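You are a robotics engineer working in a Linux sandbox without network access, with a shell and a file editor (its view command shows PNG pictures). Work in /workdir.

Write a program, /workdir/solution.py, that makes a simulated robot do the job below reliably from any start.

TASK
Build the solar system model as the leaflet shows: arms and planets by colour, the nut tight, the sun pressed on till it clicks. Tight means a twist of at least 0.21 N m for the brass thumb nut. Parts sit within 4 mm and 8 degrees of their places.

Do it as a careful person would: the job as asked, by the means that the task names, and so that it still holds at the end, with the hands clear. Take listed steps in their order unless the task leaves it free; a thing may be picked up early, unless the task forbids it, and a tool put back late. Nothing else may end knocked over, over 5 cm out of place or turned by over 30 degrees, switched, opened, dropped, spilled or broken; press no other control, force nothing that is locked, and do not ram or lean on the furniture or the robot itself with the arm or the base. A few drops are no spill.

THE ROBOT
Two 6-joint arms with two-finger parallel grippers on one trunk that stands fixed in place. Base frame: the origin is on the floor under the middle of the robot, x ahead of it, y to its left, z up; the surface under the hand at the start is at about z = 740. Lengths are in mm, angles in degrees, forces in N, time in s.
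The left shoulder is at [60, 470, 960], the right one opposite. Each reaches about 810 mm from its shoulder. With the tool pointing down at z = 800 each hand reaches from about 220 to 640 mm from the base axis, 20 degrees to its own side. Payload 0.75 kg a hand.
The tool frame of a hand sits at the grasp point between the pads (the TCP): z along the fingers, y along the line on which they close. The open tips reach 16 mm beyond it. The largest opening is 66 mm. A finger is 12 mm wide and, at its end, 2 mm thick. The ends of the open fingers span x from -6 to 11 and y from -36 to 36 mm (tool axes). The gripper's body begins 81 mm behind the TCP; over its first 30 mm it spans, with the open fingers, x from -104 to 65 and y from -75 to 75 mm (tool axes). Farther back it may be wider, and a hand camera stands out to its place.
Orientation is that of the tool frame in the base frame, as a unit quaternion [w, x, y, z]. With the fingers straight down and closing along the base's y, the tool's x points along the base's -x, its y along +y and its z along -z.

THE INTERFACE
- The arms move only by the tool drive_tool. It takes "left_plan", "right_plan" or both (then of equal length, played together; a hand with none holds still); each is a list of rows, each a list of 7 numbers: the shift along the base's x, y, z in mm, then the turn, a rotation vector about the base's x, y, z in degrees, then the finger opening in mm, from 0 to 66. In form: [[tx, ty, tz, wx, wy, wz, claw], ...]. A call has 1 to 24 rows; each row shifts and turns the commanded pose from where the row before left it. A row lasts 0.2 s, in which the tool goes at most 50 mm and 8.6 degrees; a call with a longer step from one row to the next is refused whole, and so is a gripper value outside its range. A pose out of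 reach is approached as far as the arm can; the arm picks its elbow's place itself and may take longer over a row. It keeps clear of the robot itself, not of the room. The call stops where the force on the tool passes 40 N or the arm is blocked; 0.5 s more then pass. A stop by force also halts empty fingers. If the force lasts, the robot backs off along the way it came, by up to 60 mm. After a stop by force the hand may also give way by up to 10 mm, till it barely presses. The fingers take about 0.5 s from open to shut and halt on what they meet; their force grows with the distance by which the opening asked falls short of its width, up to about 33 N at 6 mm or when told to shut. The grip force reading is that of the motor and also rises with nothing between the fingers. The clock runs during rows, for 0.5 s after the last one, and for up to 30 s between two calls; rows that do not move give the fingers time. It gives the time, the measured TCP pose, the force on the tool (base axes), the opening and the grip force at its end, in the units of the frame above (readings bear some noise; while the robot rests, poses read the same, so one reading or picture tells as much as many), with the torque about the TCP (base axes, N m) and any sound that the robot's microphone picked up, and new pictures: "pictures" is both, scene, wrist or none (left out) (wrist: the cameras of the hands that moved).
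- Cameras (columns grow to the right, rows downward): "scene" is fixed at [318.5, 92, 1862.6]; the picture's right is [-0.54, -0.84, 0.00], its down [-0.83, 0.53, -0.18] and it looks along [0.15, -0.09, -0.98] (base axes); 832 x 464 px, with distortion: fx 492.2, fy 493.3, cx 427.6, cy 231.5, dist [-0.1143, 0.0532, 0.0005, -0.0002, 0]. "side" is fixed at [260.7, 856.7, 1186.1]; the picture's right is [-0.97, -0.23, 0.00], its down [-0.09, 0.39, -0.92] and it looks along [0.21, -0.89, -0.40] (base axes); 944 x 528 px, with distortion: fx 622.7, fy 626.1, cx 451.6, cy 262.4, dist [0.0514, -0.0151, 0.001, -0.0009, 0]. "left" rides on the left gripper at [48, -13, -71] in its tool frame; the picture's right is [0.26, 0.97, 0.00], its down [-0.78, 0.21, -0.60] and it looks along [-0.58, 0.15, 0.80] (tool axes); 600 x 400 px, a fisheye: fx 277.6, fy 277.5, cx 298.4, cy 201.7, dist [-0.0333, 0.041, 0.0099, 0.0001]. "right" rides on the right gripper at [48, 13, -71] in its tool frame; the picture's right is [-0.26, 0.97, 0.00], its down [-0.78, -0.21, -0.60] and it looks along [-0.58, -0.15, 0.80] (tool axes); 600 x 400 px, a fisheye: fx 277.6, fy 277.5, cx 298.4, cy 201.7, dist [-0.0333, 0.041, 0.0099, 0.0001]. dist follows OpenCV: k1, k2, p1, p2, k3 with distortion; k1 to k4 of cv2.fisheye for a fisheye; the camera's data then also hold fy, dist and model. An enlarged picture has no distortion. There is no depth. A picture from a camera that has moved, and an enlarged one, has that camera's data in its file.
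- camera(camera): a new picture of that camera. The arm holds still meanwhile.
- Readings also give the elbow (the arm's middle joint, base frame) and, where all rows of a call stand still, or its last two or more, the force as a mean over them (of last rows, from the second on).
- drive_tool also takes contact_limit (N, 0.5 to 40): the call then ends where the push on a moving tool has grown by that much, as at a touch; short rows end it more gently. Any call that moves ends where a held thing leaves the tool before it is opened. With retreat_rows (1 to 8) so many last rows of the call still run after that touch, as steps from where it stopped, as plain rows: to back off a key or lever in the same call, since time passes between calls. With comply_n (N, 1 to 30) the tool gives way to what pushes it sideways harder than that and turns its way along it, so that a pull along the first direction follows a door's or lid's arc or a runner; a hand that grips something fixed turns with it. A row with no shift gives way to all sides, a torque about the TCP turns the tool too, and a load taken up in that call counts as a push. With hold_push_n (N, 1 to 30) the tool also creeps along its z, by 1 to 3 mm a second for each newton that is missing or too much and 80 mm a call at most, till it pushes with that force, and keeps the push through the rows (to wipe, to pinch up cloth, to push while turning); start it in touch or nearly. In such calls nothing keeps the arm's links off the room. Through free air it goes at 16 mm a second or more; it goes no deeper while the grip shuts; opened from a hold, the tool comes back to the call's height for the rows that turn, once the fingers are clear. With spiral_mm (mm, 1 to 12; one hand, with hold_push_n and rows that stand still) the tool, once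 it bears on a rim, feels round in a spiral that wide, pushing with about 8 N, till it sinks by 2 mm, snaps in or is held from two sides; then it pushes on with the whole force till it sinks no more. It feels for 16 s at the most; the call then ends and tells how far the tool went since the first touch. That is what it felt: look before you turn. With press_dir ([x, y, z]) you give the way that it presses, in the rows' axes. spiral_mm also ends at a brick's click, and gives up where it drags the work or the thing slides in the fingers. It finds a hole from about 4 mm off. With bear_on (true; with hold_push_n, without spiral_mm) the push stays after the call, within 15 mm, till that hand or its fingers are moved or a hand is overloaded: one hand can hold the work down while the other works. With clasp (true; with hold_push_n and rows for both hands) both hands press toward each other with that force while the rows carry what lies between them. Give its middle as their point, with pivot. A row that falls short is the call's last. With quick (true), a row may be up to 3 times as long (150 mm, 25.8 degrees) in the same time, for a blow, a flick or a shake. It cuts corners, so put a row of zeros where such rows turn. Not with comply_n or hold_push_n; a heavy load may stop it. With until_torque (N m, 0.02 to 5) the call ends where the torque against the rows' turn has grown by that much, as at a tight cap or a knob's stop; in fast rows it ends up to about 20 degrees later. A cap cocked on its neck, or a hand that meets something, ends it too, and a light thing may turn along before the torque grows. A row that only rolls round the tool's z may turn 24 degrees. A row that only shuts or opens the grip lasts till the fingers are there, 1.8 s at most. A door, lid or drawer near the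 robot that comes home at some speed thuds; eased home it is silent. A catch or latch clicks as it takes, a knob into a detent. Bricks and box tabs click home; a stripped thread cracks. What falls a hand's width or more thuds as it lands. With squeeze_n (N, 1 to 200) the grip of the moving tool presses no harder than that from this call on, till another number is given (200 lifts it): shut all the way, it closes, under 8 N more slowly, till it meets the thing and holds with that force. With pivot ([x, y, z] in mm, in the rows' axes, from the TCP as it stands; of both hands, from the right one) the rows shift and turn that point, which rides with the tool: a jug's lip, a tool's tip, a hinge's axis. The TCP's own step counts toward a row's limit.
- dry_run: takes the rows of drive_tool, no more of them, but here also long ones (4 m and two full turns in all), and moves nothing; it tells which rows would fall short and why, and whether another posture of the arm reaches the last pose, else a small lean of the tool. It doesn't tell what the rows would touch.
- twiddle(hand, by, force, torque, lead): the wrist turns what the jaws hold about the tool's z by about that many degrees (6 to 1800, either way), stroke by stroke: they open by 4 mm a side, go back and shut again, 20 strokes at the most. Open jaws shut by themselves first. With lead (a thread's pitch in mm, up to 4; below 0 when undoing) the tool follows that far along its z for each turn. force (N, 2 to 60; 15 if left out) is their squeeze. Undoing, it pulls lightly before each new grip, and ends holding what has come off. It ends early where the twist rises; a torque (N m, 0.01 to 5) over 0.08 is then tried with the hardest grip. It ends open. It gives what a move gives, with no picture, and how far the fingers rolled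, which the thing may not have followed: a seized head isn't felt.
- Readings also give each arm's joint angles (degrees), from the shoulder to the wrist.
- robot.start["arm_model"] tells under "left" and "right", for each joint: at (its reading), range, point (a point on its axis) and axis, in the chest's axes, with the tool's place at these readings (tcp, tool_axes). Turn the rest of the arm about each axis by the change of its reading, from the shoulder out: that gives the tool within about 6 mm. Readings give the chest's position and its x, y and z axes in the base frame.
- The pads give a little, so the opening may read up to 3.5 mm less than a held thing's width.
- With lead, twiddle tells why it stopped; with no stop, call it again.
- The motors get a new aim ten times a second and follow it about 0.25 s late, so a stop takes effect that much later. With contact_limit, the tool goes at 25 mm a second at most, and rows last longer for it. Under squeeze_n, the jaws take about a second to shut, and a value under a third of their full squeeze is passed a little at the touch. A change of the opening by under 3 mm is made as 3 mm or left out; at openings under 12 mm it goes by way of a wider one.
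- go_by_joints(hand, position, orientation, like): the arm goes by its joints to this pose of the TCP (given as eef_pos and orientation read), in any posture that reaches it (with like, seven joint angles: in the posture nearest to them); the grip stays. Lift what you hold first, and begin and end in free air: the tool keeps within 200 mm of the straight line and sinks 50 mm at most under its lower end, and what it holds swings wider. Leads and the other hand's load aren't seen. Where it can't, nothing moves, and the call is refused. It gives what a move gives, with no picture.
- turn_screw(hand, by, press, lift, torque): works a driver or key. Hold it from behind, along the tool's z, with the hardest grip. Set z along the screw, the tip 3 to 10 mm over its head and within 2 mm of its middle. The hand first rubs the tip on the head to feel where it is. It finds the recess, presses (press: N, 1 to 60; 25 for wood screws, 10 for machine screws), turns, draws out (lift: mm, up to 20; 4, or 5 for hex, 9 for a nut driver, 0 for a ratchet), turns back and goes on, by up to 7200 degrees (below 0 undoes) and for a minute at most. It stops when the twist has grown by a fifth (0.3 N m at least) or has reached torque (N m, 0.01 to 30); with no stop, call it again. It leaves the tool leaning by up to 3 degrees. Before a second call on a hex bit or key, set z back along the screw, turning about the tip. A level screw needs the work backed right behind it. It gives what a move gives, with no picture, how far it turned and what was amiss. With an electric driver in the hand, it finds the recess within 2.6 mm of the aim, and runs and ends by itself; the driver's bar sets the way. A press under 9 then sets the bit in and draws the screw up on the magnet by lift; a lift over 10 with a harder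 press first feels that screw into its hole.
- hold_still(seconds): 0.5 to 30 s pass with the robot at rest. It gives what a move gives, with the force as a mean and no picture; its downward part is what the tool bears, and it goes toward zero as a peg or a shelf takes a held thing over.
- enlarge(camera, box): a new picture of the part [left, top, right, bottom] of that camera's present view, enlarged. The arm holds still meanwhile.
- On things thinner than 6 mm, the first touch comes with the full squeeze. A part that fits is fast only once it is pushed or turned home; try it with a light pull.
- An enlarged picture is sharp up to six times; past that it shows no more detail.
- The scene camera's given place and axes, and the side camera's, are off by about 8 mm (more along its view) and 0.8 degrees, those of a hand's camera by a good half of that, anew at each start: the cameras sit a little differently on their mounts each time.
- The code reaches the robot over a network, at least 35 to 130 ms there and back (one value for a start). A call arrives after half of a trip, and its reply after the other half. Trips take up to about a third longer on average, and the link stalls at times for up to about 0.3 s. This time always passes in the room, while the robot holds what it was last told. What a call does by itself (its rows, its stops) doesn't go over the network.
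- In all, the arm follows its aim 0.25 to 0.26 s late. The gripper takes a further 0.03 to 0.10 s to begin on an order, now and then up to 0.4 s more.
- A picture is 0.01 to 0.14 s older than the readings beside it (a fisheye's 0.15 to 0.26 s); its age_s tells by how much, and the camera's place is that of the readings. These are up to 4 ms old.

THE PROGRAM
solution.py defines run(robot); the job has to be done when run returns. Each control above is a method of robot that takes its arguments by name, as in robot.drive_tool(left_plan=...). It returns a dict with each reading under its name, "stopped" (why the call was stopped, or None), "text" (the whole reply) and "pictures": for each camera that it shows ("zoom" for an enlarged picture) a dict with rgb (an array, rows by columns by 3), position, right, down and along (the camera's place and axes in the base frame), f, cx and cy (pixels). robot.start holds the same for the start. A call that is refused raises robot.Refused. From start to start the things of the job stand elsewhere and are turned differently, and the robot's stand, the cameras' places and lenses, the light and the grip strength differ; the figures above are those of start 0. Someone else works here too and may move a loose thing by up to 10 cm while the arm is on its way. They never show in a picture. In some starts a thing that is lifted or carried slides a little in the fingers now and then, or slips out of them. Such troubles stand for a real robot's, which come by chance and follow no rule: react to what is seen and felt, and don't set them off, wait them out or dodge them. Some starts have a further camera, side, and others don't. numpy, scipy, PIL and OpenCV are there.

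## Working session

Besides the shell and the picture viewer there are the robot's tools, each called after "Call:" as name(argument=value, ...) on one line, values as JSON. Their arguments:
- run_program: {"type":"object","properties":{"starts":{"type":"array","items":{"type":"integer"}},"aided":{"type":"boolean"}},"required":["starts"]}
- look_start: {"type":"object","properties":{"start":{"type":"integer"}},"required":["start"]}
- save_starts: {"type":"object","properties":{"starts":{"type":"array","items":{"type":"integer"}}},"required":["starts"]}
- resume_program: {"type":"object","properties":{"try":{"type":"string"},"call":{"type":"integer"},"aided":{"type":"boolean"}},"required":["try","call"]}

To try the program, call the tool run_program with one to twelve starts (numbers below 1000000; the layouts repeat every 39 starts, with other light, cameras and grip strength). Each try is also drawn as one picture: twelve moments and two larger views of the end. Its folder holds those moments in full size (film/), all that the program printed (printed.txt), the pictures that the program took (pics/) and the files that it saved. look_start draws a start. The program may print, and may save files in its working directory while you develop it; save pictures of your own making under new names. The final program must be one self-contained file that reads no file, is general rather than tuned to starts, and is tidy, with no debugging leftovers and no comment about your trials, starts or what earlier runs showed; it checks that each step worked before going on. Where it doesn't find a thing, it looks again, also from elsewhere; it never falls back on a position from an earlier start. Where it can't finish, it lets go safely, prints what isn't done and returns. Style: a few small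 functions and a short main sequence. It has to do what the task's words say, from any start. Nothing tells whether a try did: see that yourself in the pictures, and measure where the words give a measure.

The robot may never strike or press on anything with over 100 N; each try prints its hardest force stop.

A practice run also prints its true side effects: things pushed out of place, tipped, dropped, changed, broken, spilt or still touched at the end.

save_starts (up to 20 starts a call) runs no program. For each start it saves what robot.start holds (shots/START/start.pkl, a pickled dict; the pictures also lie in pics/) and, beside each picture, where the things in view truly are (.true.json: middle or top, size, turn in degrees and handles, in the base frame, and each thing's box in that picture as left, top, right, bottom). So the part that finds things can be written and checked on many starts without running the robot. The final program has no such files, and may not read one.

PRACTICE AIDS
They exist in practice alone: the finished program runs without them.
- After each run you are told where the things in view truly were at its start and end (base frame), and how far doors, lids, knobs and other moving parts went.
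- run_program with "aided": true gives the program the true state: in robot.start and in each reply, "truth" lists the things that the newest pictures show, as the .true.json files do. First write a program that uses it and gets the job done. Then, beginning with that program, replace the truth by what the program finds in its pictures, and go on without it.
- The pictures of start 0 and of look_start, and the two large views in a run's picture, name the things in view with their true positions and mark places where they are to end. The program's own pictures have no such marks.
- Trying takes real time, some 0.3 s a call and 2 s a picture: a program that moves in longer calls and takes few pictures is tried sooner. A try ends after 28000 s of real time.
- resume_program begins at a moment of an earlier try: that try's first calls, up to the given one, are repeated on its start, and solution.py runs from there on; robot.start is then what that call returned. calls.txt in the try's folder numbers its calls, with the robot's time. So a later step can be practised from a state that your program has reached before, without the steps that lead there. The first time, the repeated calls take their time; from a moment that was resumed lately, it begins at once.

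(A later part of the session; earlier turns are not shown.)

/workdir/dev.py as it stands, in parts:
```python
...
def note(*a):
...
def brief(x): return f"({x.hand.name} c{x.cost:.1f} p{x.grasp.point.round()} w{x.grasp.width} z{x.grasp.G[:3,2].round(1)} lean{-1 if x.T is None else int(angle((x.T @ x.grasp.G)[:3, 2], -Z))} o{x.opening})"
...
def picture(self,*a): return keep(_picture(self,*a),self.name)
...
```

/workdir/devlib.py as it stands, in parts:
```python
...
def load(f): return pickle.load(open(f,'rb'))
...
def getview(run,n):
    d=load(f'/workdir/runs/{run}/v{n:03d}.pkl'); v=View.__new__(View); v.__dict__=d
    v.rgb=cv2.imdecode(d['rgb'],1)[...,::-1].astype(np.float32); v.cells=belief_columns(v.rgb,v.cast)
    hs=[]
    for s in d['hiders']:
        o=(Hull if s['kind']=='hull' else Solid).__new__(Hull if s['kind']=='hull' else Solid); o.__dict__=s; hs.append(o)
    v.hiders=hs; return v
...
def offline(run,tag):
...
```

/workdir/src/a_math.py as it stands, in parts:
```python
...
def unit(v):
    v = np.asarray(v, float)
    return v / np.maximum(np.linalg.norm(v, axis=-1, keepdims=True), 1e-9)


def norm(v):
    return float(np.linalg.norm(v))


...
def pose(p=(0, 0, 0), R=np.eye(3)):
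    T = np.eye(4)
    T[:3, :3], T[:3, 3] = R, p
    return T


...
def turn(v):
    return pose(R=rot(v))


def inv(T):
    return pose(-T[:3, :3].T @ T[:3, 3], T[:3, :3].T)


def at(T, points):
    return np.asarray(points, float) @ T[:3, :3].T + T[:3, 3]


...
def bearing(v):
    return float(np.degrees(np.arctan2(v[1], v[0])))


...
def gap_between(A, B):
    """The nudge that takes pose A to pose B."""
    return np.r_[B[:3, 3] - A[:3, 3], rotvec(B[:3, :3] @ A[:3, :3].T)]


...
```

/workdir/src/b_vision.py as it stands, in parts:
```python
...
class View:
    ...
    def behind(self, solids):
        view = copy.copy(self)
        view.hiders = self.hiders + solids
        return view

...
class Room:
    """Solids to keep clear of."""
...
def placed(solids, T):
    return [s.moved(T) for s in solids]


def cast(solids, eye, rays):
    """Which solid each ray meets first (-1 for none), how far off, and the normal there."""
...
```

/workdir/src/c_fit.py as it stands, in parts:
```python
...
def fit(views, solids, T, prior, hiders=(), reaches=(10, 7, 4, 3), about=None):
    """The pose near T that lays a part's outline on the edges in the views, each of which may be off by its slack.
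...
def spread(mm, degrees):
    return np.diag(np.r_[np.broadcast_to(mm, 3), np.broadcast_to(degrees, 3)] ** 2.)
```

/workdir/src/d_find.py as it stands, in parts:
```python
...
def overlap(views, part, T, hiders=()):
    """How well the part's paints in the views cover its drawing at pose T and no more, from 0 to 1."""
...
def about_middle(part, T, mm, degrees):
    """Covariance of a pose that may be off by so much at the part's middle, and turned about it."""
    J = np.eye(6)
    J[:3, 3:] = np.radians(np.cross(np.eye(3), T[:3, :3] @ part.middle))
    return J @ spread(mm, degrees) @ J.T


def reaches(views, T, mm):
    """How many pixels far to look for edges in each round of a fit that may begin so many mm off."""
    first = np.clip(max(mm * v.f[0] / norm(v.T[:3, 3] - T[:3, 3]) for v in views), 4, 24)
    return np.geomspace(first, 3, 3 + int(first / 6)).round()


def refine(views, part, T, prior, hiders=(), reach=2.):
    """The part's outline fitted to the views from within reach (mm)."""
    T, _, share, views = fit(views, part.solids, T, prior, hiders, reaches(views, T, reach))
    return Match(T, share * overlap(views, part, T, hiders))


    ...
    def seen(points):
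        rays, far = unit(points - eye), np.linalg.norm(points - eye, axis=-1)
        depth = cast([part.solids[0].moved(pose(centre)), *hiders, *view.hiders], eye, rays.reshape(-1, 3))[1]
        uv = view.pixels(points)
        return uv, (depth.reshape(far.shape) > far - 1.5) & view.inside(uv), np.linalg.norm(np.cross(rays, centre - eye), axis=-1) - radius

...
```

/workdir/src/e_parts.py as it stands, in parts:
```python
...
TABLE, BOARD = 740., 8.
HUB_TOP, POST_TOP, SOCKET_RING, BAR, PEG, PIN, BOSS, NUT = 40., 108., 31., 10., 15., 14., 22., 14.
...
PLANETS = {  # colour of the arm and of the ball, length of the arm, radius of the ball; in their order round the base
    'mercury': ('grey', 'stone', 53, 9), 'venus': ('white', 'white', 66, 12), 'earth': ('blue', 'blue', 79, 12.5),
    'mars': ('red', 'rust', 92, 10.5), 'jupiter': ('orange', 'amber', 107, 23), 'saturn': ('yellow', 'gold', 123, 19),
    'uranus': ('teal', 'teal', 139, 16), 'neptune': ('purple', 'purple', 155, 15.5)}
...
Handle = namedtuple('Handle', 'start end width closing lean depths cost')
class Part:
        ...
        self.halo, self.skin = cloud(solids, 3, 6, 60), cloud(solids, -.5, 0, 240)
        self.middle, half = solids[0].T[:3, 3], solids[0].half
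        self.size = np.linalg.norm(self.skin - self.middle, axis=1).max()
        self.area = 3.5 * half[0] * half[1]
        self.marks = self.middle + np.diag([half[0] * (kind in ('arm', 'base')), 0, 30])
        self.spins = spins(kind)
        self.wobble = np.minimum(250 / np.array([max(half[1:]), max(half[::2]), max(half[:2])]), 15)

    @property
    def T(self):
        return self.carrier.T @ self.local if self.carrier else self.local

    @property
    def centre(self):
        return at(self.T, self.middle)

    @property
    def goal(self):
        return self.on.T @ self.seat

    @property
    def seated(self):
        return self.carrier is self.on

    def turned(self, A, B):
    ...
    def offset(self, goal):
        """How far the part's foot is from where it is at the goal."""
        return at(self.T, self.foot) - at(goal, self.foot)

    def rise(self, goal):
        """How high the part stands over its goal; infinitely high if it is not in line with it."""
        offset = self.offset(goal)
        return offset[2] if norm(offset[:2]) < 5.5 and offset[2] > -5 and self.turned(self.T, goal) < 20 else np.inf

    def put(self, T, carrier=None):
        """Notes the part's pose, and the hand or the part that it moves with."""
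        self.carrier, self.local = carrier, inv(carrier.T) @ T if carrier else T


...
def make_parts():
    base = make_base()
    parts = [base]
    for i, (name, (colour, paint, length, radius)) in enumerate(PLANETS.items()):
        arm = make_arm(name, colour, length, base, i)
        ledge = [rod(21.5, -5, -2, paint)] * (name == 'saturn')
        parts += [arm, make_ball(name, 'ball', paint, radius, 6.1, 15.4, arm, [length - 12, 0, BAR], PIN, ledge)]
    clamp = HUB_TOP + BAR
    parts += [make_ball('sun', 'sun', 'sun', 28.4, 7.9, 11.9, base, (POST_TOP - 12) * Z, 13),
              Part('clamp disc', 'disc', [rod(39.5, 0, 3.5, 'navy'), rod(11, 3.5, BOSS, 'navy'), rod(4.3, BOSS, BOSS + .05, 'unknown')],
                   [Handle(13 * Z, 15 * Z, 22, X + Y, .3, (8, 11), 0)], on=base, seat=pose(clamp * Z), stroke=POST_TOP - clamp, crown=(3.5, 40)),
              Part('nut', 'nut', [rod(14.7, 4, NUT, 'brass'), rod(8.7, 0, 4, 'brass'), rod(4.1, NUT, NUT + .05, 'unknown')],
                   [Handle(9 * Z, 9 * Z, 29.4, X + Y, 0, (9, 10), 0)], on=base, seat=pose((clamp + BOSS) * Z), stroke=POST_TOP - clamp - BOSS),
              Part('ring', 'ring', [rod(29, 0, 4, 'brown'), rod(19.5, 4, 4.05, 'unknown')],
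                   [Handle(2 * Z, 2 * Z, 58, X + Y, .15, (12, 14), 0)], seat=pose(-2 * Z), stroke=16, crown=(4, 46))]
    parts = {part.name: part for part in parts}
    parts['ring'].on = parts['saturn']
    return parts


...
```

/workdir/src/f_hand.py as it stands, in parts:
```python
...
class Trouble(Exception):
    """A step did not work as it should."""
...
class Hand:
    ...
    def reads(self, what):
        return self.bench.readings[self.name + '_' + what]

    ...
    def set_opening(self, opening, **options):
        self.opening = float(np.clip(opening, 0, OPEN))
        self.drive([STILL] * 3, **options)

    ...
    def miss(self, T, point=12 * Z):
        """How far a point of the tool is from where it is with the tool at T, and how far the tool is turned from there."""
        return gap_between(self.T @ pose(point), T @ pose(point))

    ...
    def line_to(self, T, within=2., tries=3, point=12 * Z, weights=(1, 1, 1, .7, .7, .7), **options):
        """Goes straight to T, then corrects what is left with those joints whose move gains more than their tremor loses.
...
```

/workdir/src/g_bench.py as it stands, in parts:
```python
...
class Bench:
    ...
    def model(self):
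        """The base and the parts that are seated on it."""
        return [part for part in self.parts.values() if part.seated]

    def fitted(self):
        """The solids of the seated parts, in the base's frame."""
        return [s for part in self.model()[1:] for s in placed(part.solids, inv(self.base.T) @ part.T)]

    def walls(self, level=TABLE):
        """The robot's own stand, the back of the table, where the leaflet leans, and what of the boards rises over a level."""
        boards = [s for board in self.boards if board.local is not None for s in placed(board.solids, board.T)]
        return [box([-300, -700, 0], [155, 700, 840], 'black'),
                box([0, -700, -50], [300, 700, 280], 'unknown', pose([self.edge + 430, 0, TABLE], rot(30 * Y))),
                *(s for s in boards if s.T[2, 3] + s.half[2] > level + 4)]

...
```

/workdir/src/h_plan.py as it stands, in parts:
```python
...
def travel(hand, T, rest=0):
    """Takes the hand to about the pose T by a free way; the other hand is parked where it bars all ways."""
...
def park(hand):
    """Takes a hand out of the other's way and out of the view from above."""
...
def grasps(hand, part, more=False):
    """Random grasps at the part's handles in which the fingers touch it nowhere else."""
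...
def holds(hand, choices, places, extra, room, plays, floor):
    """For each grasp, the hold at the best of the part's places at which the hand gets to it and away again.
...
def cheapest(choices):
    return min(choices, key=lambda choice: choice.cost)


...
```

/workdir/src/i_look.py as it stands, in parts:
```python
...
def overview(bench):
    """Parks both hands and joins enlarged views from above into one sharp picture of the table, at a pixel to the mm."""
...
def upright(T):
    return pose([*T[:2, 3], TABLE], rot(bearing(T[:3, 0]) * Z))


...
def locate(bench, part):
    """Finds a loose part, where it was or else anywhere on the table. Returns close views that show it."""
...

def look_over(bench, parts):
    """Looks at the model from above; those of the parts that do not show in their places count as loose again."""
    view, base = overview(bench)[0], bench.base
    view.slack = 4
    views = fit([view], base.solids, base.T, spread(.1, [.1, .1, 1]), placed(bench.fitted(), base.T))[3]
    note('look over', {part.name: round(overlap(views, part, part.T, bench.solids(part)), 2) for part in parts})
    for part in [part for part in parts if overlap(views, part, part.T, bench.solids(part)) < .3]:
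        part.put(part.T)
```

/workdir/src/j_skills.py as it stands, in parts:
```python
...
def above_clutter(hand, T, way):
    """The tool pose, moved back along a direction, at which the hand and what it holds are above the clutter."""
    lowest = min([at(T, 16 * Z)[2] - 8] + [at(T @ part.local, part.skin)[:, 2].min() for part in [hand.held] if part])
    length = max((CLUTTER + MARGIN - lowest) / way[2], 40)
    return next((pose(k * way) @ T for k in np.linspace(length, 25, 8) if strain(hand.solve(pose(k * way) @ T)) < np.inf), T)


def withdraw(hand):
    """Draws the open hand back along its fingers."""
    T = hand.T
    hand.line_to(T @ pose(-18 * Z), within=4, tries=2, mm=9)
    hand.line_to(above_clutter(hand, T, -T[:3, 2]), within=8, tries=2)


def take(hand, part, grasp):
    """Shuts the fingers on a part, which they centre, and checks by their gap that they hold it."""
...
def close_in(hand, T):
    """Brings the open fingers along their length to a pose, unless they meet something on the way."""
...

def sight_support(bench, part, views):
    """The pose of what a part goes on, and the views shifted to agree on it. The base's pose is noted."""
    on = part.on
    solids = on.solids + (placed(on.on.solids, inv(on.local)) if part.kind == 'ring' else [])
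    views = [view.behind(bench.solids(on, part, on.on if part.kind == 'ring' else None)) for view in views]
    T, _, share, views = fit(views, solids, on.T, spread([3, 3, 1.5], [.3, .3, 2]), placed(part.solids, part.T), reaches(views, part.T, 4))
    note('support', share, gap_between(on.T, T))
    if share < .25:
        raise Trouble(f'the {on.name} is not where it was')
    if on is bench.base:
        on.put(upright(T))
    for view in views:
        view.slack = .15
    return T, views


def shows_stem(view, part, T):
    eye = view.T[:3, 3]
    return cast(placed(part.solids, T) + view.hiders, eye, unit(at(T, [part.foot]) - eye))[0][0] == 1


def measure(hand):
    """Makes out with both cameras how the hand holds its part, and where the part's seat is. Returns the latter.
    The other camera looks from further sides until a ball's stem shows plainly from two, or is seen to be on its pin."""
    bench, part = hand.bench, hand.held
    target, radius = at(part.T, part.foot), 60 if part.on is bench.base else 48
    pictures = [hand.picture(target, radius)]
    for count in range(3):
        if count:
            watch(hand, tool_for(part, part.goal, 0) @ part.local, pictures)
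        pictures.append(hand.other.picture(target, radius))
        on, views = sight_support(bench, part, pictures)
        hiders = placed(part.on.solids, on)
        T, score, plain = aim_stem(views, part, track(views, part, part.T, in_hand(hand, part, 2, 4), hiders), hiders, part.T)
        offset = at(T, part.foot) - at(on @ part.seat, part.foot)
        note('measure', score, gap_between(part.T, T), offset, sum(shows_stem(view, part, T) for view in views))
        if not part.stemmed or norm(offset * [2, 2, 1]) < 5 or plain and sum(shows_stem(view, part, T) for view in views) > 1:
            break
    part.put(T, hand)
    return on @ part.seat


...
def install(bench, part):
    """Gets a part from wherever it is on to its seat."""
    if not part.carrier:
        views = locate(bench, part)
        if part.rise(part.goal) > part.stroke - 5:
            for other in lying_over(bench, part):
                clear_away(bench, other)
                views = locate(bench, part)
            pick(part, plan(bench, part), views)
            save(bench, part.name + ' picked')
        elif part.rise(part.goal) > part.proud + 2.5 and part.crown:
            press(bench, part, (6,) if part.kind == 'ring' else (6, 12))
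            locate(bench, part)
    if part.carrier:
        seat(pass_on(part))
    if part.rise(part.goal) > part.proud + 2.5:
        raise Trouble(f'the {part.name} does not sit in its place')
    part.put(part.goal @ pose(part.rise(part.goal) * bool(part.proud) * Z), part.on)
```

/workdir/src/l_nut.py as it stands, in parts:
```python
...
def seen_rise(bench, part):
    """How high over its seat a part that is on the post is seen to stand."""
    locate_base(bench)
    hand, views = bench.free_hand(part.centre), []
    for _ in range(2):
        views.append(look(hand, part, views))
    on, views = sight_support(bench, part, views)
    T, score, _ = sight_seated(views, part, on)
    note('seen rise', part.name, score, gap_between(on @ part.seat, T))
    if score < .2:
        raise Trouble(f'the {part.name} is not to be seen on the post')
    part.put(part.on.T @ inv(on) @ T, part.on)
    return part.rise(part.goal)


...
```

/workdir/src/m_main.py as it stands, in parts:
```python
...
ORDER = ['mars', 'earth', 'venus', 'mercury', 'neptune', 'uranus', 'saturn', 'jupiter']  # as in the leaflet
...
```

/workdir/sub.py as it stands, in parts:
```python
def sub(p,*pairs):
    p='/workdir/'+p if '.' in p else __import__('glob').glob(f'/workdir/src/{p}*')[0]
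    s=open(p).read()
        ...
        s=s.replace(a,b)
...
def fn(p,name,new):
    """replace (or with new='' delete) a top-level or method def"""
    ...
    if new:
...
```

```bash
cd /workdir && cp -r src src_bak_2130 && cat > tmp/e1.py <<'EOF'
from sub import *
# ---- arms that swivel
sub('e_', """    @property
    def seated(self):
        return self.carrier is self.on
""", """    @property
    def seated(self):
        return self.carrier is self.on

    @property
    def tip(self):
        \"\"\"The foot of an arm's pin, in its own frame.\"\"\"
        return self.solids[2].T[:3, 3] * [1, 1, 0] + BAR * Z
""", "Handle(2 * Z, 2 * Z, 58, X + Y, .15, (12, 14), 0)]", "Handle(2 * Z, 2 * Z, 58, X + Y, lean, (depth, 14), 0) for lean, depth in ((.1, 12), (.5, 9))]")
sub('g_', """    def fitted(self):""", """    def load(self, arm):
        \"\"\"An arm and the parts that are seated on it, from the lowest up.\"\"\"
        return [arm] + [top for part in self.model() if part.on is arm for top in self.load(part)]

    def fitted(self):""")
fn('i_', 'look_over', '''
def sight_arm(views, parts, nominal, prior, hiders):
    """The pose of an arm with the parts on it, however it has swivelled from its nominal pose;
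    the share of the outline seen, and the views shifted to agree on it."""
    arm, found = parts[0], []
    solids = [s for part in parts for s in placed(part.solids, inv(arm.T) @ part.T)]
    guesses = [nominal @ turn(np.degrees(side / arm.tip[0]) * Z) for side in np.arange(-4, 5) * 4 if abs(side) < .13 * arm.tip[0]]
    for guess in [nominal @ inv(arm.seat) @ arm.local, *guesses]:
        T, _, share, shifted = fit(views, solids, guess, prior, hiders, reaches(views, guess @ pose(arm.tip), 4))
        found.append((share * overlap(shifted, arm, T, solids[3:] and placed(solids[3:], T) + hiders or hiders), T, share, shifted))
        note('  arm', arm.name, found[-1][0], share, at(inv(nominal) @ guess, arm.tip)[1], at(inv(nominal) @ T, arm.tip)[1])
    _, T, share, shifted = max(found, key=lambda sighting: sighting[0])
    if share > .25:
        arm.local = arm.seat @ turn(bearing(at(inv(nominal) @ T, arm.tip)) * Z)
    return T, share, shifted


def look_over(bench, parts):
    """Looks at the model from above. It notes how the arms have swivelled; parts that do not show in their places count as loose again."""
    view, base = overview(bench)[0], bench.base
    view.slack = 4
    T, _, _, views = fit([view], base.solids, base.T, spread(.1, [.1, .1, 1]), placed(bench.fitted(), base.T))
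    views[0].slack = .3
    base.put(upright(T))
    for arm in [part for part in bench.model() if part.kind == 'arm']:
        sight_arm(views, bench.load(arm), arm.goal, spread([1, 1, .3], [.1, .1, 2]), bench.solids(*bench.load(arm)))
    note('look over', {part.name: round(overlap(views, part, part.T, bench.solids(part)), 2) for part in parts})
    for part in [part for part in parts if overlap(views, part, part.T, bench.solids(part)) < .3]:
        part.put(part.T)
''')
EOF
PYTHONPATH=. python3 tmp/e1.py; grep -h "support" runs/040_start{40,51,9}/log.txt | awk '{print $5}' | sort -n | awk '{a[NR]=$1} END{print NR,a[1],a[int(NR*.05)],a[int(NR*.25)],a[int(NR*.5)],a[int(NR*.9)]}'; for s in 39 41 46; do echo == $s; grep -n "is not where" runs/040_start$s/log.txt | head -2;  grep -B14 -m1 "arm is not where" runs/040_start$s/log.txt | cut -c1-170; done; grep -h "scene" runs/040_start{40,51,9,42}/log.txt | tail -40 | tr '\n' ' '
```

```text
247 0.15 0.35 0.53 0.58 0.71
== 39
855:[4862 c1344 t2795] TROUBLE the neptune arm is not where it was
862:[4921 c1357 t2831] TROUBLE the neptune arm is not where it was
[4790 c1336 t2778] support 0.30 [1.2 1.5 1.6 0.1 0.2 1.9]
[4791 c1336 t2778] stem neptune 10.06 2.03 8.86
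[4791 c1336 t2778] measure 0.37 [-0.1 -0.1 -0.3  6.5 -6.7  0.1] [ 4.1  5.3 -6.2] 1
[4816 c1338 t2784] pic 275 left
[4816 c1338 t2784] support 0.40 [0.8 0.5 0.9 0.2 0.2 1.6]
[4817 c1338 t2784] stem neptune 12.35 1.13 1.42
[4817 c1338 t2784] measure 0.30 [-0.  -0.8 -0.2  1.  -1.9 -0. ] [ 1.7  3.  -5.9] 3
[4837 c1340 t2789] pic 276 left
[4837 c1340 t2789] support 0.42 [0.3 0.1 0.5 0.3 0.2 1.6]
[4840 c1340 t2789] stem neptune 25.76 5.90 27.01
[4840 c1340 t2789] measure 0.35 [ -0.1  -0.8  -0.2  22.2 -19.8  -0.4] [11.3 14.4 -1.9] 3
[4860 c1343 t2795] pic 277 right
[4862 c1344 t2795] pic 278 left
[4862 c1344 t2795] support 0.12 [-1.4 -2.7  3.1  0.1  0.2  0.1]
[4862 c1344 t2795] TROUBLE the neptune arm is not where it was
== 41
1002:[5376 c1503 t3152] TROUBLE the saturn arm is not where it was
1027:[5506 c1547 t3248] TROUBLE the saturn arm is not where it was
[5330 c1490 t3137] support 0.55 [ 1.  -0.6 -0.6  0.  -0.   0.7]
[5332 c1490 t3137] stem saturn 12.27 12.27 0.41
[5332 c1490 t3137] measure 0.12 [-0.2  0.8 -1.1  0.3  0.  -0. ] [ 0.3 -0.2 28.6] 2
[5338 c1494 t3143] hover 0.64 [-0.   0.   3.4]
[5341 c1495 t3145] entry [-0.2 -0.3 -7.4]
[5346 c1496 t3146] pushed [ 1.9 -0.4 -2.6]
[5347 c1497 t3146] pic 325 right
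[5349 c1498 t3146] pic 326 left
[5349 c1498 t3146] support 0.43 [ 3.1  3.3 -0.   0.  -0.   0.2]
[5350 c1498 t3146] stem saturn 5.23 4.38 0.40
[5350 c1498 t3146] measure 0.13 [ 0.6  0.8 -0.5  3.3 -1.   0.1] [ 0.2 -1.1 -3.7] 1
[5374 c1502 t3152] pic 327 left
[5376 c1503 t3152] pic 328 right
[5376 c1503 t3152] support 0.16 [-1.1 -2.4  2.1  0.1 -0.1  0.3]
[5376 c1503 t3152] TROUBLE the saturn arm is not where it was
== 46
890:[4928 c1437 t2877] TROUBLE the neptune arm is not where it was
897:[4990 c1453 t2916] TROUBLE the neptune arm is not where it was
[4886 c1423 t2862] hover 1.77 [-1.3 -1.   2.7]
[4888 c1424 t2864] entry [-1.2 -1.6 -1.3]
[4890 c1425 t2865] pushed [-1.4 -1.8 12.2]
[4898 c1428 t2868] pic 281 right
[4900 c1429 t2868] pic 282 left
[4900 c1429 t2868] support 0.47 [ 0.4  1.  -0.7 -0.1 -0.   2. ]
[4901 c1429 t2868] stem neptune 7.12 4.80 2.15
[4901 c1429 t2868] measure 0.43 [-0.2  0.2  0.3 -0.1 -0.1 -0. ] [-2.2  1.8 18.7] 2
[4907 c1432 t2872] hover 0.73 [ 0.3 -0.   1.4]
[4911 c1433 t2874] entry [-0.   0.7 -3.3]
[4918 c1434 t2876] pushed [ 0.1  0.8 10.5]
[4926 c1436 t2877] pic 283 right
[4928 c1437 t2877] pic 284 left
[4928 c1437 t2877] support 0.06 [ 1.9 -4.8  0.5  0.  -0.1 -1.7]
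[4928 c1437 t2877] TROUBLE the neptune arm is not where it was
[21 c10 t8] pic 0 scene [253 c89 t216] pic 25 scene [571 c184 t454] pic 61 scene [2408 c859 t1718] pic 200 scene [6251 c1731 t3554] pic 367 scene [6479 c1782 t3657] pic 378 scene [6696 c1829 t3754] pic 388 scene [20 c10 t8] pic 0 scene [251 c88 t213] pic 25 scene [2214 c785 t1607] pic 192 scene [5240 c1461 t3078] pic 322 scene [5306 c1485 t3131] pic 329 scene [5366 c1508 t3184] pic 335 scene [18 c10 t8] pic 0 scene [260 c90 t218] pic 25 scene [361 c121 t286] pic 35 scene [402 c139 t313] pic 40 scene [779 c253 t599] pic 86 scene [815 c268 t622] pic 90 scene [3180 c1086 t2266] pic 269 scene [6963 c1979 t4090] pic 408 scene [20 c10 t8] pic 0 scene [225 c85 t192] pic 25 scene [670 c216 t519] pic 78 scene [710 c235 t548] pic 83 scene [738 c250 t569] pic 86 scene [2022 c741 t1499] pic 193 scene 
```

```bash
cd /workdir && cat > tmp/e1.py <<'EOF'
from sub import *
fn('i_', 'sight_arm', '''
def sight_arm(views, parts, prior, hiders):
    """The pose of an arm with the parts on it, the share of their outline seen, and the views shifted to agree on it.
    An arm may swivel in its socket; by how much it has is noted."""
    arm, found = parts[0], []
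    tops = [s for part in parts[1:] for s in placed(part.solids, inv(arm.T) @ part.T)]
    swivels = np.degrees(np.arange(-20, 21, 5) / arm.tip[0])
    for guess in [arm.T, *(arm.goal @ turn(swivel * Z) for swivel in swivels[np.abs(swivels) < 8])]:
        T, _, share, shifted = fit(views, arm.solids + tops, guess, prior, hiders, reaches(views, guess @ pose(arm.tip), 4))
        found.append((share * overlap(shifted, arm, T, placed(tops, T) + hiders), T, share, shifted))
        if found[0][0] > .4:
            break
    note('  arm', arm.name, [(round(f[0], 2), round(f[2], 2), round(at(inv(arm.goal) @ f[1], arm.tip)[1], 1)) for f in found])
    _, T, share, shifted = max(found, key=lambda sighting: sighting[0])
    if share > .25:
        arm.put(arm.goal @ turn(bearing(at(inv(arm.goal) @ T, arm.tip)) * Z), arm.on)
    return T, share, shifted
''')
sub('i_', "sight_arm(views, bench.load(arm), arm.goal, spread", "sight_arm(views, bench.load(arm), spread")
fn('j_', 'sight_support', '''
def sight_support(bench, part, views):
    """The pose of what a part goes on, and the views shifted to agree on it."""
    on, prior, hiders = part.on, spread([3, 3, 1.5], [.3, .3, 2]), placed(part.solids, part.T)
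    below = [on.on, on] if part.kind == 'ring' else [on]
    views = [view.behind(bench.solids(part, *below)) for view in views]
    if on is bench.base:
        T, _, share, views = fit(views, on.solids, on.T, prior, hiders, reaches(views, part.T, 4))
    else:
        T, share, views = sight_arm(views, below, prior, hiders)
    note('support', share, gap_between(below[0].T, T))
    if share < .25:
        raise Trouble(f'the {on.name} is not where it was')
    if on is bench.base:
        on.put(upright(T))
    for view in views:
        view.slack = .15
    return T @ inv(below[0].T) @ on.T, views
''')
fn('j_', 'shows_stem', '''
def shows_stem(view, part, T, goal):
    """Whether nothing hides a ball's stem or the pin that it is to go on."""
    eye, points = view.T[:3, 3], np.array([at(T, part.foot + 4 * Z), at(goal, part.foot + 4 * Z)])
    hiders = placed(part.solids[:1] + part.solids[2:], T) + view.hiders
    return (cast(hiders, eye, unit(points - eye))[1] > np.linalg.norm(points - eye, axis=1) - 6).all()
''')
sub('j_', "sum(shows_stem(view, part, T) for view in views))\n", "sum(shows_stem(view, part, T, on @ part.seat) for view in views))\n",
 "plain and sum(shows_stem(view, part, T) for view in views) > 1:", "plain and sum(shows_stem(view, part, T, on @ part.seat) for view in views) > 1:")
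EOF
PYTHONPATH=. python3 tmp/e1.py; cat > tmp/t1.py <<'EOF'
from devlib import *
np.set_printoptions(legacy='1.25')
def bench_at(run,tag,n):
    b=offline(run,tag); v=getview(run,n)
    for nm,p in b.parts.items():
        if nm in v.parts:
            c=v.carriers.get(nm); c=b.parts.get(c) 
            p.carrier=None; p.local=v.parts[nm]
    for nm,p in b.parts.items():
        c=b.parts.get(v.carriers.get(nm))
        if c: p.carrier=c; p.local=inv(v.parts[c.name])@v.parts[nm]
    return b
if __name__=='__main__':
  for run,nm,ns in (('040_start39','neptune',(272,273)),('040_start39','neptune',(277,278)),('040_start41','saturn',(325,326)),('040_start41','saturn',(327,328)),('040_start46','neptune',(281,282)),('040_start46','neptune',(283,284))):
    b=bench_at(run,'sun',ns[-1]); t=time.time(); print(run,ns)
    try: sight_support(b,b.parts[nm],[getview(run,n) for n in ns])
    except Trouble as e: print(e)
    print('t',round(time.time()-t,1))
  for run,n in (('040_start40',367),('040_start51',322),('040_start9',408)):
    b=bench_at(run,'sun',n); v=getview(run,n); t=time.time(); print(run)
    import devlib; devlib.overview=lambda b:[v]
    T0=b.base.T
    look_over(b,[b.parts[x] for x in ORDER]); print('t',time.time()-t, gap_between(T0,b.base.T))
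    print([round(bearing((inv(b.parts[x+' arm'].seat)@b.parts[x+' arm'].local)[:3,0]),1) for x in PLANETS])
EOF
./py tmp/t1.py 2>&1 | cut -c1-260
```

```text
040_start39 (272, 273)
  arm neptune arm [(0.13, 0.27, 4.1), (0.0, 0.03, -14.5), (0.01, 0.07, -8.2), (0.02, 0.06, -2.7), (0.13, 0.27, 4.1), (0.21, 0.34, 8.7), (0.45, 0.56, 12.1), (0.45, 0.56, 12.1)]
support 0.564521153949885 [-0.26 -0.67 -1.11  0.14 -0.13 -0.3 ]
t 0.6
040_start39 (277, 278)
  arm neptune arm [(0.02, 0.07, 1.0), (0.0, 0.03, -16.6), (0.0, 0.03, -8.3), (0.01, 0.06, -2.1), (0.02, 0.07, 1.0), (0.13, 0.28, 9.4), (0.28, 0.4, 14.5), (0.56, 0.68, 18.0)]
support 0.6759747240358435 [-0.22 -0.24 -0.27  0.24 -0.1  -0.14]
t 0.6
040_start41 (325, 326)
  arm saturn arm [(0.16, 0.51, -1.2), (0.0, 0.09, -11.1), (0.01, 0.12, -11.0), (0.16, 0.52, -1.2), (0.16, 0.51, -1.2), (0.07, 0.22, 2.9), (0.01, 0.09, 8.4), (0.0, 0.04, 12.3)]
support 0.5247540600586015 [ 2.57  2.53 -0.54 -0.06  0.04  0.66]
t 0.7
040_start41 (327, 328)
  arm saturn arm [(0.04, 0.16, 0.6), (0.0, 0.01, -14.6), (0.0, 0.02, -5.6), (0.02, 0.12, -0.4), (0.04, 0.16, 0.6), (0.02, 0.11, 0.7), (0.13, 0.27, 11.9), (0.14, 0.28, 11.9)]
support 0.2780768307848278 [ 0.09  0.09 -0.21 -0.03 -0.03  0.03]
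t 0.7
040_start46 (281, 282)
  arm neptune arm [(0.18, 0.45, 4.1), (0.0, 0.04, -12.9), (0.0, 0.04, -9.2), (0.01, 0.04, -3.1), (0.18, 0.45, 4.1), (0.18, 0.46, 4.3), (0.02, 0.08, 7.1), (0.01, 0.06, 12.1)]
support 0.4472157909304199 [ 0.55  1.05 -0.61 -0.08 -0.01  0.38]
t 0.6
040_start46 (283, 284)
  arm neptune arm [(0.02, 0.07, 0.3), (0.0, 0.02, -12.3), (0.0, 0.04, -9.8), (0.01, 0.05, -5.8), (0.02, 0.07, 0.3), (0.17, 0.47, 6.7), (0.17, 0.47, 6.8), (0.01, 0.07, 14.0)]
support 0.4683290459245617 [-0.03  1.05 -0.71 -0.1  -0.09  0.42]
t 0.6
040_start40
  arm mercury arm [(0.41, 0.5, 0.4)]
  arm venus arm [(0.28, 0.5, -2.1), (0.27, 0.49, -3.5), (0.28, 0.5, -2.1), (0.1, 0.22, 2.6)]
  arm earth arm [(0.55, 0.61, 0.9)]
  arm mars arm [(0.58, 0.69, 0.3)]
  arm jupiter arm [(0.33, 0.5, -4.2), (0.35, 0.54, -5.0), (0.36, 0.55, -4.6), (0.33, 0.5, -4.2), (0.28, 0.44, -3.2), (0.04, 0.12, 8.2)]
  arm saturn arm [(0.29, 0.36, 7.4), (0.02, 0.06, -11.2), (0.02, 0.07, -10.1), (0.08, 0.14, -0.9), (0.29, 0.36, 7.4), (0.45, 0.53, 9.1), (0.45, 0.54, 9.2), (0.46, 0.54, 9.3)]
  arm uranus arm [(0.63, 0.67, -0.4)]
  arm neptune arm [(0.76, 0.81, 0.9)]
look over {'mars': 0.79, 'earth': 0.85, 'venus': 0.85, 'mercury': 0.65, 'neptune': 0.91, 'uranus': 0.96, 'saturn': 0.75, 'jupiter': 0.55}
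t 0.6705532073974609 [-0.   -0.    0.    0.    0.    0.01]
[0.5, -2.2, 0.8, 0.2, -2.8, 4.8, -0.2, 0.4]
040_start51
  arm mercury arm [(0.4, 0.56, -0.3)]
  arm venus arm [(0.36, 0.47, 2.3), (0.11, 0.22, -4.2), (0.36, 0.47, 2.3), (0.39, 0.5, 3.3)]
  arm earth arm [(0.61, 0.68, 1.2)]
  arm mars arm [(0.61, 0.71, 0.0)]
  arm jupiter arm [(0.47, 0.65, -0.5)]
  arm saturn arm [(0.4, 0.51, 4.9)]
  arm uranus arm [(0.56, 0.63, -0.5)]
  arm neptune arm [(0.74, 0.81, -1.8)]
look over {'mars': 0.84, 'earth': 0.77, 'venus': 0.89, 'mercury': 0.71, 'neptune': 0.86, 'uranus': 0.26, 'saturn': 0.78, 'jupiter': 0.63}
t 0.3612027168273926 [-0.    0.    0.    0.    0.    0.03]
[-0.5, 3.5, 1.0, 0.0, -0.3, 2.5, -0.2, -0.7]
040_start9
  arm mercury arm [(0.33, 0.42, -0.4), (0.17, 0.23, -4.1), (0.33, 0.42, -0.4), (0.16, 0.24, 5.2)]
  arm venus arm [(0.42, 0.48, -0.4)]
  arm earth arm [(0.56, 0.61, -2.1)]
  arm mars arm [(0.48, 0.57, 0.1)]
  arm jupiter arm [(0.43, 0.59, 2.2)]
  arm saturn arm [(0.47, 0.57, -5.9)]
  arm uranus arm [(0.63, 0.66, 3.5)]
  arm neptune arm [(0.56, 0.62, 0.0)]
look over {'mars': 0.68, 'earth': 0.74, 'venus': 0.87, 'mercury': 0.4, 'neptune': 0.8, 'uranus': 0.85, 'saturn': 0.67, 'jupiter': 0.44}
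t 0.3262958526611328 [0.   0.   0.   0.   0.   0.03]
[-0.6, -0.4, -1.8, 0.1, 1.3, -3.1, 1.6, 0.0]
```

```bash
cd /workdir && cat > tmp/e1.py <<'EOF'
from sub import *
fn('j_', 'pick', '''
def come_to(part, hold, views):
    """Brings the open fingers round a part, after a last look from close by. Returns the part's pose as it is seen."""
    hand, G = hold.hand, inv(part.T) @ hold.T @ hold.grasp.G
    hand.opening, hiders = hold.opening, hand.bench.solids(part)
    park(hand.other)
    travel(hand, above_clutter(hand, part.T @ G, -(part.T @ G)[:3, 2]))
    hand.line_to(part.T @ G @ pose(-30 * Z), within=2, rest=2)
    view = hand.picture(at(part.T, hold.grasp.point), min(part.size + 15, 55))
    T, score, _ = refine([view] + views[-2:], part, part.T, about_middle(part, part.T, 3, 3), hiders, 3.)
    note('last look', score, overlap([view], part, T, hiders), gap_between(part.T, T))
    if overlap([view], part, T, hiders) < .3:
        raise Trouble(f'the {part.name} is no longer where it was')
    close_in(hand, T @ G)
    return T


def pick(part, hold, views):
    """Takes a part from where it rests and lifts it."""
    hand = hold.hand
    part.put(come_to(part, hold, views))
    take(hand, part, hold.grasp)
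    start = hand.T
    hand.line_to(pose(22 * Z) @ start, within=4, tries=2, mm=8)
    hand.line_to(above_clutter(hand, start, Z), within=8, tries=2, mm=20)
''')
sub('j_', """        views = locate(bench, part)
        if part.rise(part.goal) > part.stroke - 5:""", """        views = locate(bench, part)
        if norm(part.offset(part.goal)) < 25 and part.on is not bench.base:
            with contextlib.suppress(Trouble):
                sight_support(bench, part, views)
        if part.rise(part.goal) > part.stroke - 5:""")
open('src/j_skills.py', 'a').write('''

def askew(arm):
    """How far an arm has swivelled, as the shift of its pin."""
    return at(arm.T, arm.tip) - at(arm.goal, arm.tip)


def straighten(bench, arm):
    """Swivels an arm back into line: the fingers shut on its planet, across the arm, where that ought to be."""
    top, found = bench.load(arm)[-1], []
    choices = [grasp for grasp in grasps(bench.hands[0], top, more=True)[-700:] if grasp.width > 15 and abs(grasp.G[1, 1]) > .9]
    for hand in bench.hands:
        room = Room(bench.solids(top) + bench.walls() + placed(placed(bench.parts['sun'].solids, bench.parts['sun'].T), pose(askew(arm))))
        found += holds(hand, choices, top.T[None], 0., room, (7, 4), lambda grasp: TABLE + 22)
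    hold = cheapest(found)
    note('straighten', arm.name, askew(arm), brief(hold))
    if hold.T is not None:
        hand, G = hold.hand, hold.grasp.G
        T = pose(-askew(arm)) @ come_to(top, hold, []) @ G
        hand.line_to(T, within=.8, tries=4, mm=3, weights=(1, 1, .5, .3, .3, .3))
        hand.set_opening(0, squeeze_n=8)
        note('centred', hand.miss(T), hand.reads('finger_gap'))
        hand.set_opening(hold.opening, squeeze_n=200)
        arm.put(arm.goal, arm.on)
        withdraw(hand)
''')
EOF
PYTHONPATH=. python3 tmp/e1.py; grep -n "squeeze" -r src_bak_0415 *.md x*.py 2>/dev/null | head; ls; grep -h "gap\|grip " runs/040_start40/log.txt | head -40 | cut -c1-120
```

```text
x10.py:31:        hand.set_opening(0,squeeze_n=4); note('soft',hand.reads('finger_gap'),hand.reads('gripper_force'))
x10.py:32:        hand.set_opening(0,squeeze_n=200); note('firm',hand.reads('finger_gap'),hand.reads('gripper_force'))
__pycache__
dev.py
dev0.py
dev1.py
dev2.py
devlib.py
lg
mk
mon
mont.py
pics
py
runs
shots
show.py
solution.py
src
src_bak_0415
src_bak_2130
st
start0
sub.py
t1.py
t10.py
t11.py
t12.py
t13.py
t14.py
t15.py
t16.py
t17.py
t18.py
t19.py
t2.py
t20.py
t21.py
t22.py
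t23.py
t24.py
t25.py
t26.py
t27.py
t28.py
t29.py
t3.py
t30.py
t31.py
t32.py
t33.py
t4.py
t5.py
t6.py
t7.py
t8.py
t9.py
tmp
truth.py
x1.py
x10.py
x2.py
x3.py
x4.py
x5.py
x6.py
x7.py
x8.py
x9.py
[790 c250 t625] gap 8.70 10.00 [0.3 1.  0.2 0.3 0.6 0.3]
[839 c270 t669] gap 7.60 8 [ 0.7  0.7  0.6 -0.4 -0.7 -0. ]
[860 c284 t688] gap 7.60 8 [ 1.4  0.8  1.7 -0.   0.   0.1]
[926 c308 t744] gap 8.70 10 [ 0.9  0.1 -0.1 -1.   0.1  0.2]
[968 c324 t770] gap 10.60 12 [ 0.6  0.5 -1.   1.   0.7  0.2]
[1066 c369 t851] gap 8.70 10.00 [-1.  -0.3 -0.8 -0.7  0.4 -0.1]
[1111 c388 t883] gap 11.00 12 [ 1.7  0.1  3.4 -3.5 -1.   0.8]
[1282 c447 t999] gap 11.80 12 [ 0.1 -5.2 -2.3 13.  20.5  1.2]
[1331 c461 t1029] gap 11.00 12 [ 0.5  0.1 -0.5  0.9  0.5  0. ]
[1484 c523 t1135] gap 11.00 12 [ 0.8 -1.2 -0.1  1.4  0.6 -0.6]
[1601 c578 t1218] gap 8.70 10.00 [ 0.9  0.5  1.2 -0.  -0.  -0. ]
[1642 c597 t1249] gap 10.60 12 [-0.8 -0.6  0.5 -0.5  0.  -0.1]
[1795 c654 t1367] gap 10.60 12 [ 1.5  0.1 -0.8 -0.7 12.4  0. ]
[1898 c692 t1439] gap 10.60 12 [-0.8  0.1 -0.6  0.8  0.1  0.1]
[2108 c754 t1544] gap 10.60 12 [ 0.2 -0.3  1.1 -0.3  0.  -0.5]
[2144 c769 t1564] gap 11.00 12 [-0.3  1.6 -1.1 -1.9  2.6 -1.4]
[2260 c809 t1636] gap 8.70 10.00 [ 1.4  0.3 -1.3 -1.5 -0.1  0.1]
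[2313 c826 t1666] gap 11.00 12 [1.1 0.6 1.3 0.5 0.1 0.2]
[2480 c878 t1766] gap 20.10 22 [-0.6 -1.6 -1.7  0.3 -0.2 -0. ]
[2762 c920 t1877] gap 28.50 29.40 [ 0.1 -0.3  0.9 -0.1 -0.   0.7]
[2919 c969 t1961] grip [ 0.2  0.8 18.7] 0.72 28.50 32.80
[3000 c979 t1984] grip [-1.7 -0.7 17.2] 0.22 27.00 32.80
[3073 c988 t2006] grip [ 1.  -0.7 16.9] 1.42 27.00 33.70
[3138 c997 t2027] grip [ 0.6 -1.2 16.9] 1.00 28.10 33.20
[3198 c1003 t2046] grip [ 2.6 -1.7 24.4] 0.66 28.10 32.80
[3268 c1013 t2069] grip [ 0.8 -2.  18.3] 2.58 28.10 33.00
[3330 c1019 t2089] grip [ 0.3 -2.2 18. ] 0.32 28.10 33.00
[3391 c1027 t2110] grip [ 0.1 -2.9 17.8] 0.28 28.10 32.60
[3456 c1035 t2131] grip [ 2.3 -2.8 17.2] 0.73 28.10 32.80
[3537 c1044 t2154] grip [ 2.  -2.5 19.2] 0.34 28.10 33.40
[3643 c1053 t2181] grip [ 0.6 -2.8 17. ] 0.13 28.50 32.60
[3723 c1067 t2199] grip [ 2.3 -2.8 17.1] 0.46 28.90 33.10
[3802 c1081 t2218] grip [ 1.2 -3.1 17.1] 0.12 28.90 32.80
[3951 c1122 t2304] gap 54.30 56.80 [-1.2 -0.3 -0.2  0.2  0.1  0. ]
[4440 c1243 t2537] gap 19.40 21.00 [ 0.4 -0.1 -1.6 -0.7  0.8  0. ]
[4565 c1281 t2615] gap 23.20 25.00 [ 0.9  0.4  0.7  0.2 -0.4  0. ]
[4699 c1321 t2700] gap 22.00 24 [-1.1  2.1 -0.2 -1.4  0.2  0.3]
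[4932 c1377 t2819] gap 16.00 18 [0.4 2.6 0.2 0.2 0.2 0.3]
[5199 c1455 t2974] gap 29.30 31.00 [ 0.1 -1.2  1.1 -0.1  0.1  0.6]
[5337 c1490 t3054] gap 30.00 32 [-0.2  0.1  1.2 -0.1  0.1 -0.1]
```

```bash
cd /workdir && tail -32 src/j_skills.py && grep -n "def come_to\|def pick\|def sight_arm" src/*.py
```

```text
            press(bench, part, (6,) if part.kind == 'ring' else (6, 12))
            locate(bench, part)
    if part.carrier:
        seat(pass_on(part))
    if part.rise(part.goal) > part.proud + 2.5:
        raise Trouble(f'the {part.name} does not sit in its place')
    part.put(part.goal @ pose(part.rise(part.goal) * bool(part.proud) * Z), part.on)


def askew(arm):
    """How far an arm has swivelled, as the shift of its pin."""
    return at(arm.T, arm.tip) - at(arm.goal, arm.tip)


def straighten(bench, arm):
    """Swivels an arm back into line: the fingers shut on its planet, across the arm, where that ought to be."""
    top, found = bench.load(arm)[-1], []
    choices = [grasp for grasp in grasps(bench.hands[0], top, more=True)[-700:] if grasp.width > 15 and abs(grasp.G[1, 1]) > .9]
    for hand in bench.hands:
        room = Room(bench.solids(top) + bench.walls() + placed(placed(bench.parts['sun'].solids, bench.parts['sun'].T), pose(askew(arm))))
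        found += holds(hand, choices, top.T[None], 0., room, (7, 4), lambda grasp: TABLE + 22)
    hold = cheapest(found)
    note('straighten', arm.name, askew(arm), brief(hold))
    if hold.T is not None:
        hand, G = hold.hand, hold.grasp.G
        T = pose(-askew(arm)) @ come_to(top, hold, []) @ G
        hand.line_to(T, within=.8, tries=4, mm=3, weights=(1, 1, .5, .3, .3, .3))
        hand.set_opening(0, squeeze_n=8)
        note('centred', hand.miss(T), hand.reads('finger_gap'))
        hand.set_opening(hold.opening, squeeze_n=200)
        arm.put(arm.goal, arm.on)
        withdraw(hand)
src/h_plan.py:125:def pick_holds(hand, part, choices):
src/i_look.py:63:def pick_out(bench, parts, views):
src/i_look.py:216:def sight_arm(views, parts, prior, hiders):
src/j_skills.py:48:def come_to(part, hold, views):
src/j_skills.py:64:def pick(part, hold, views):
```

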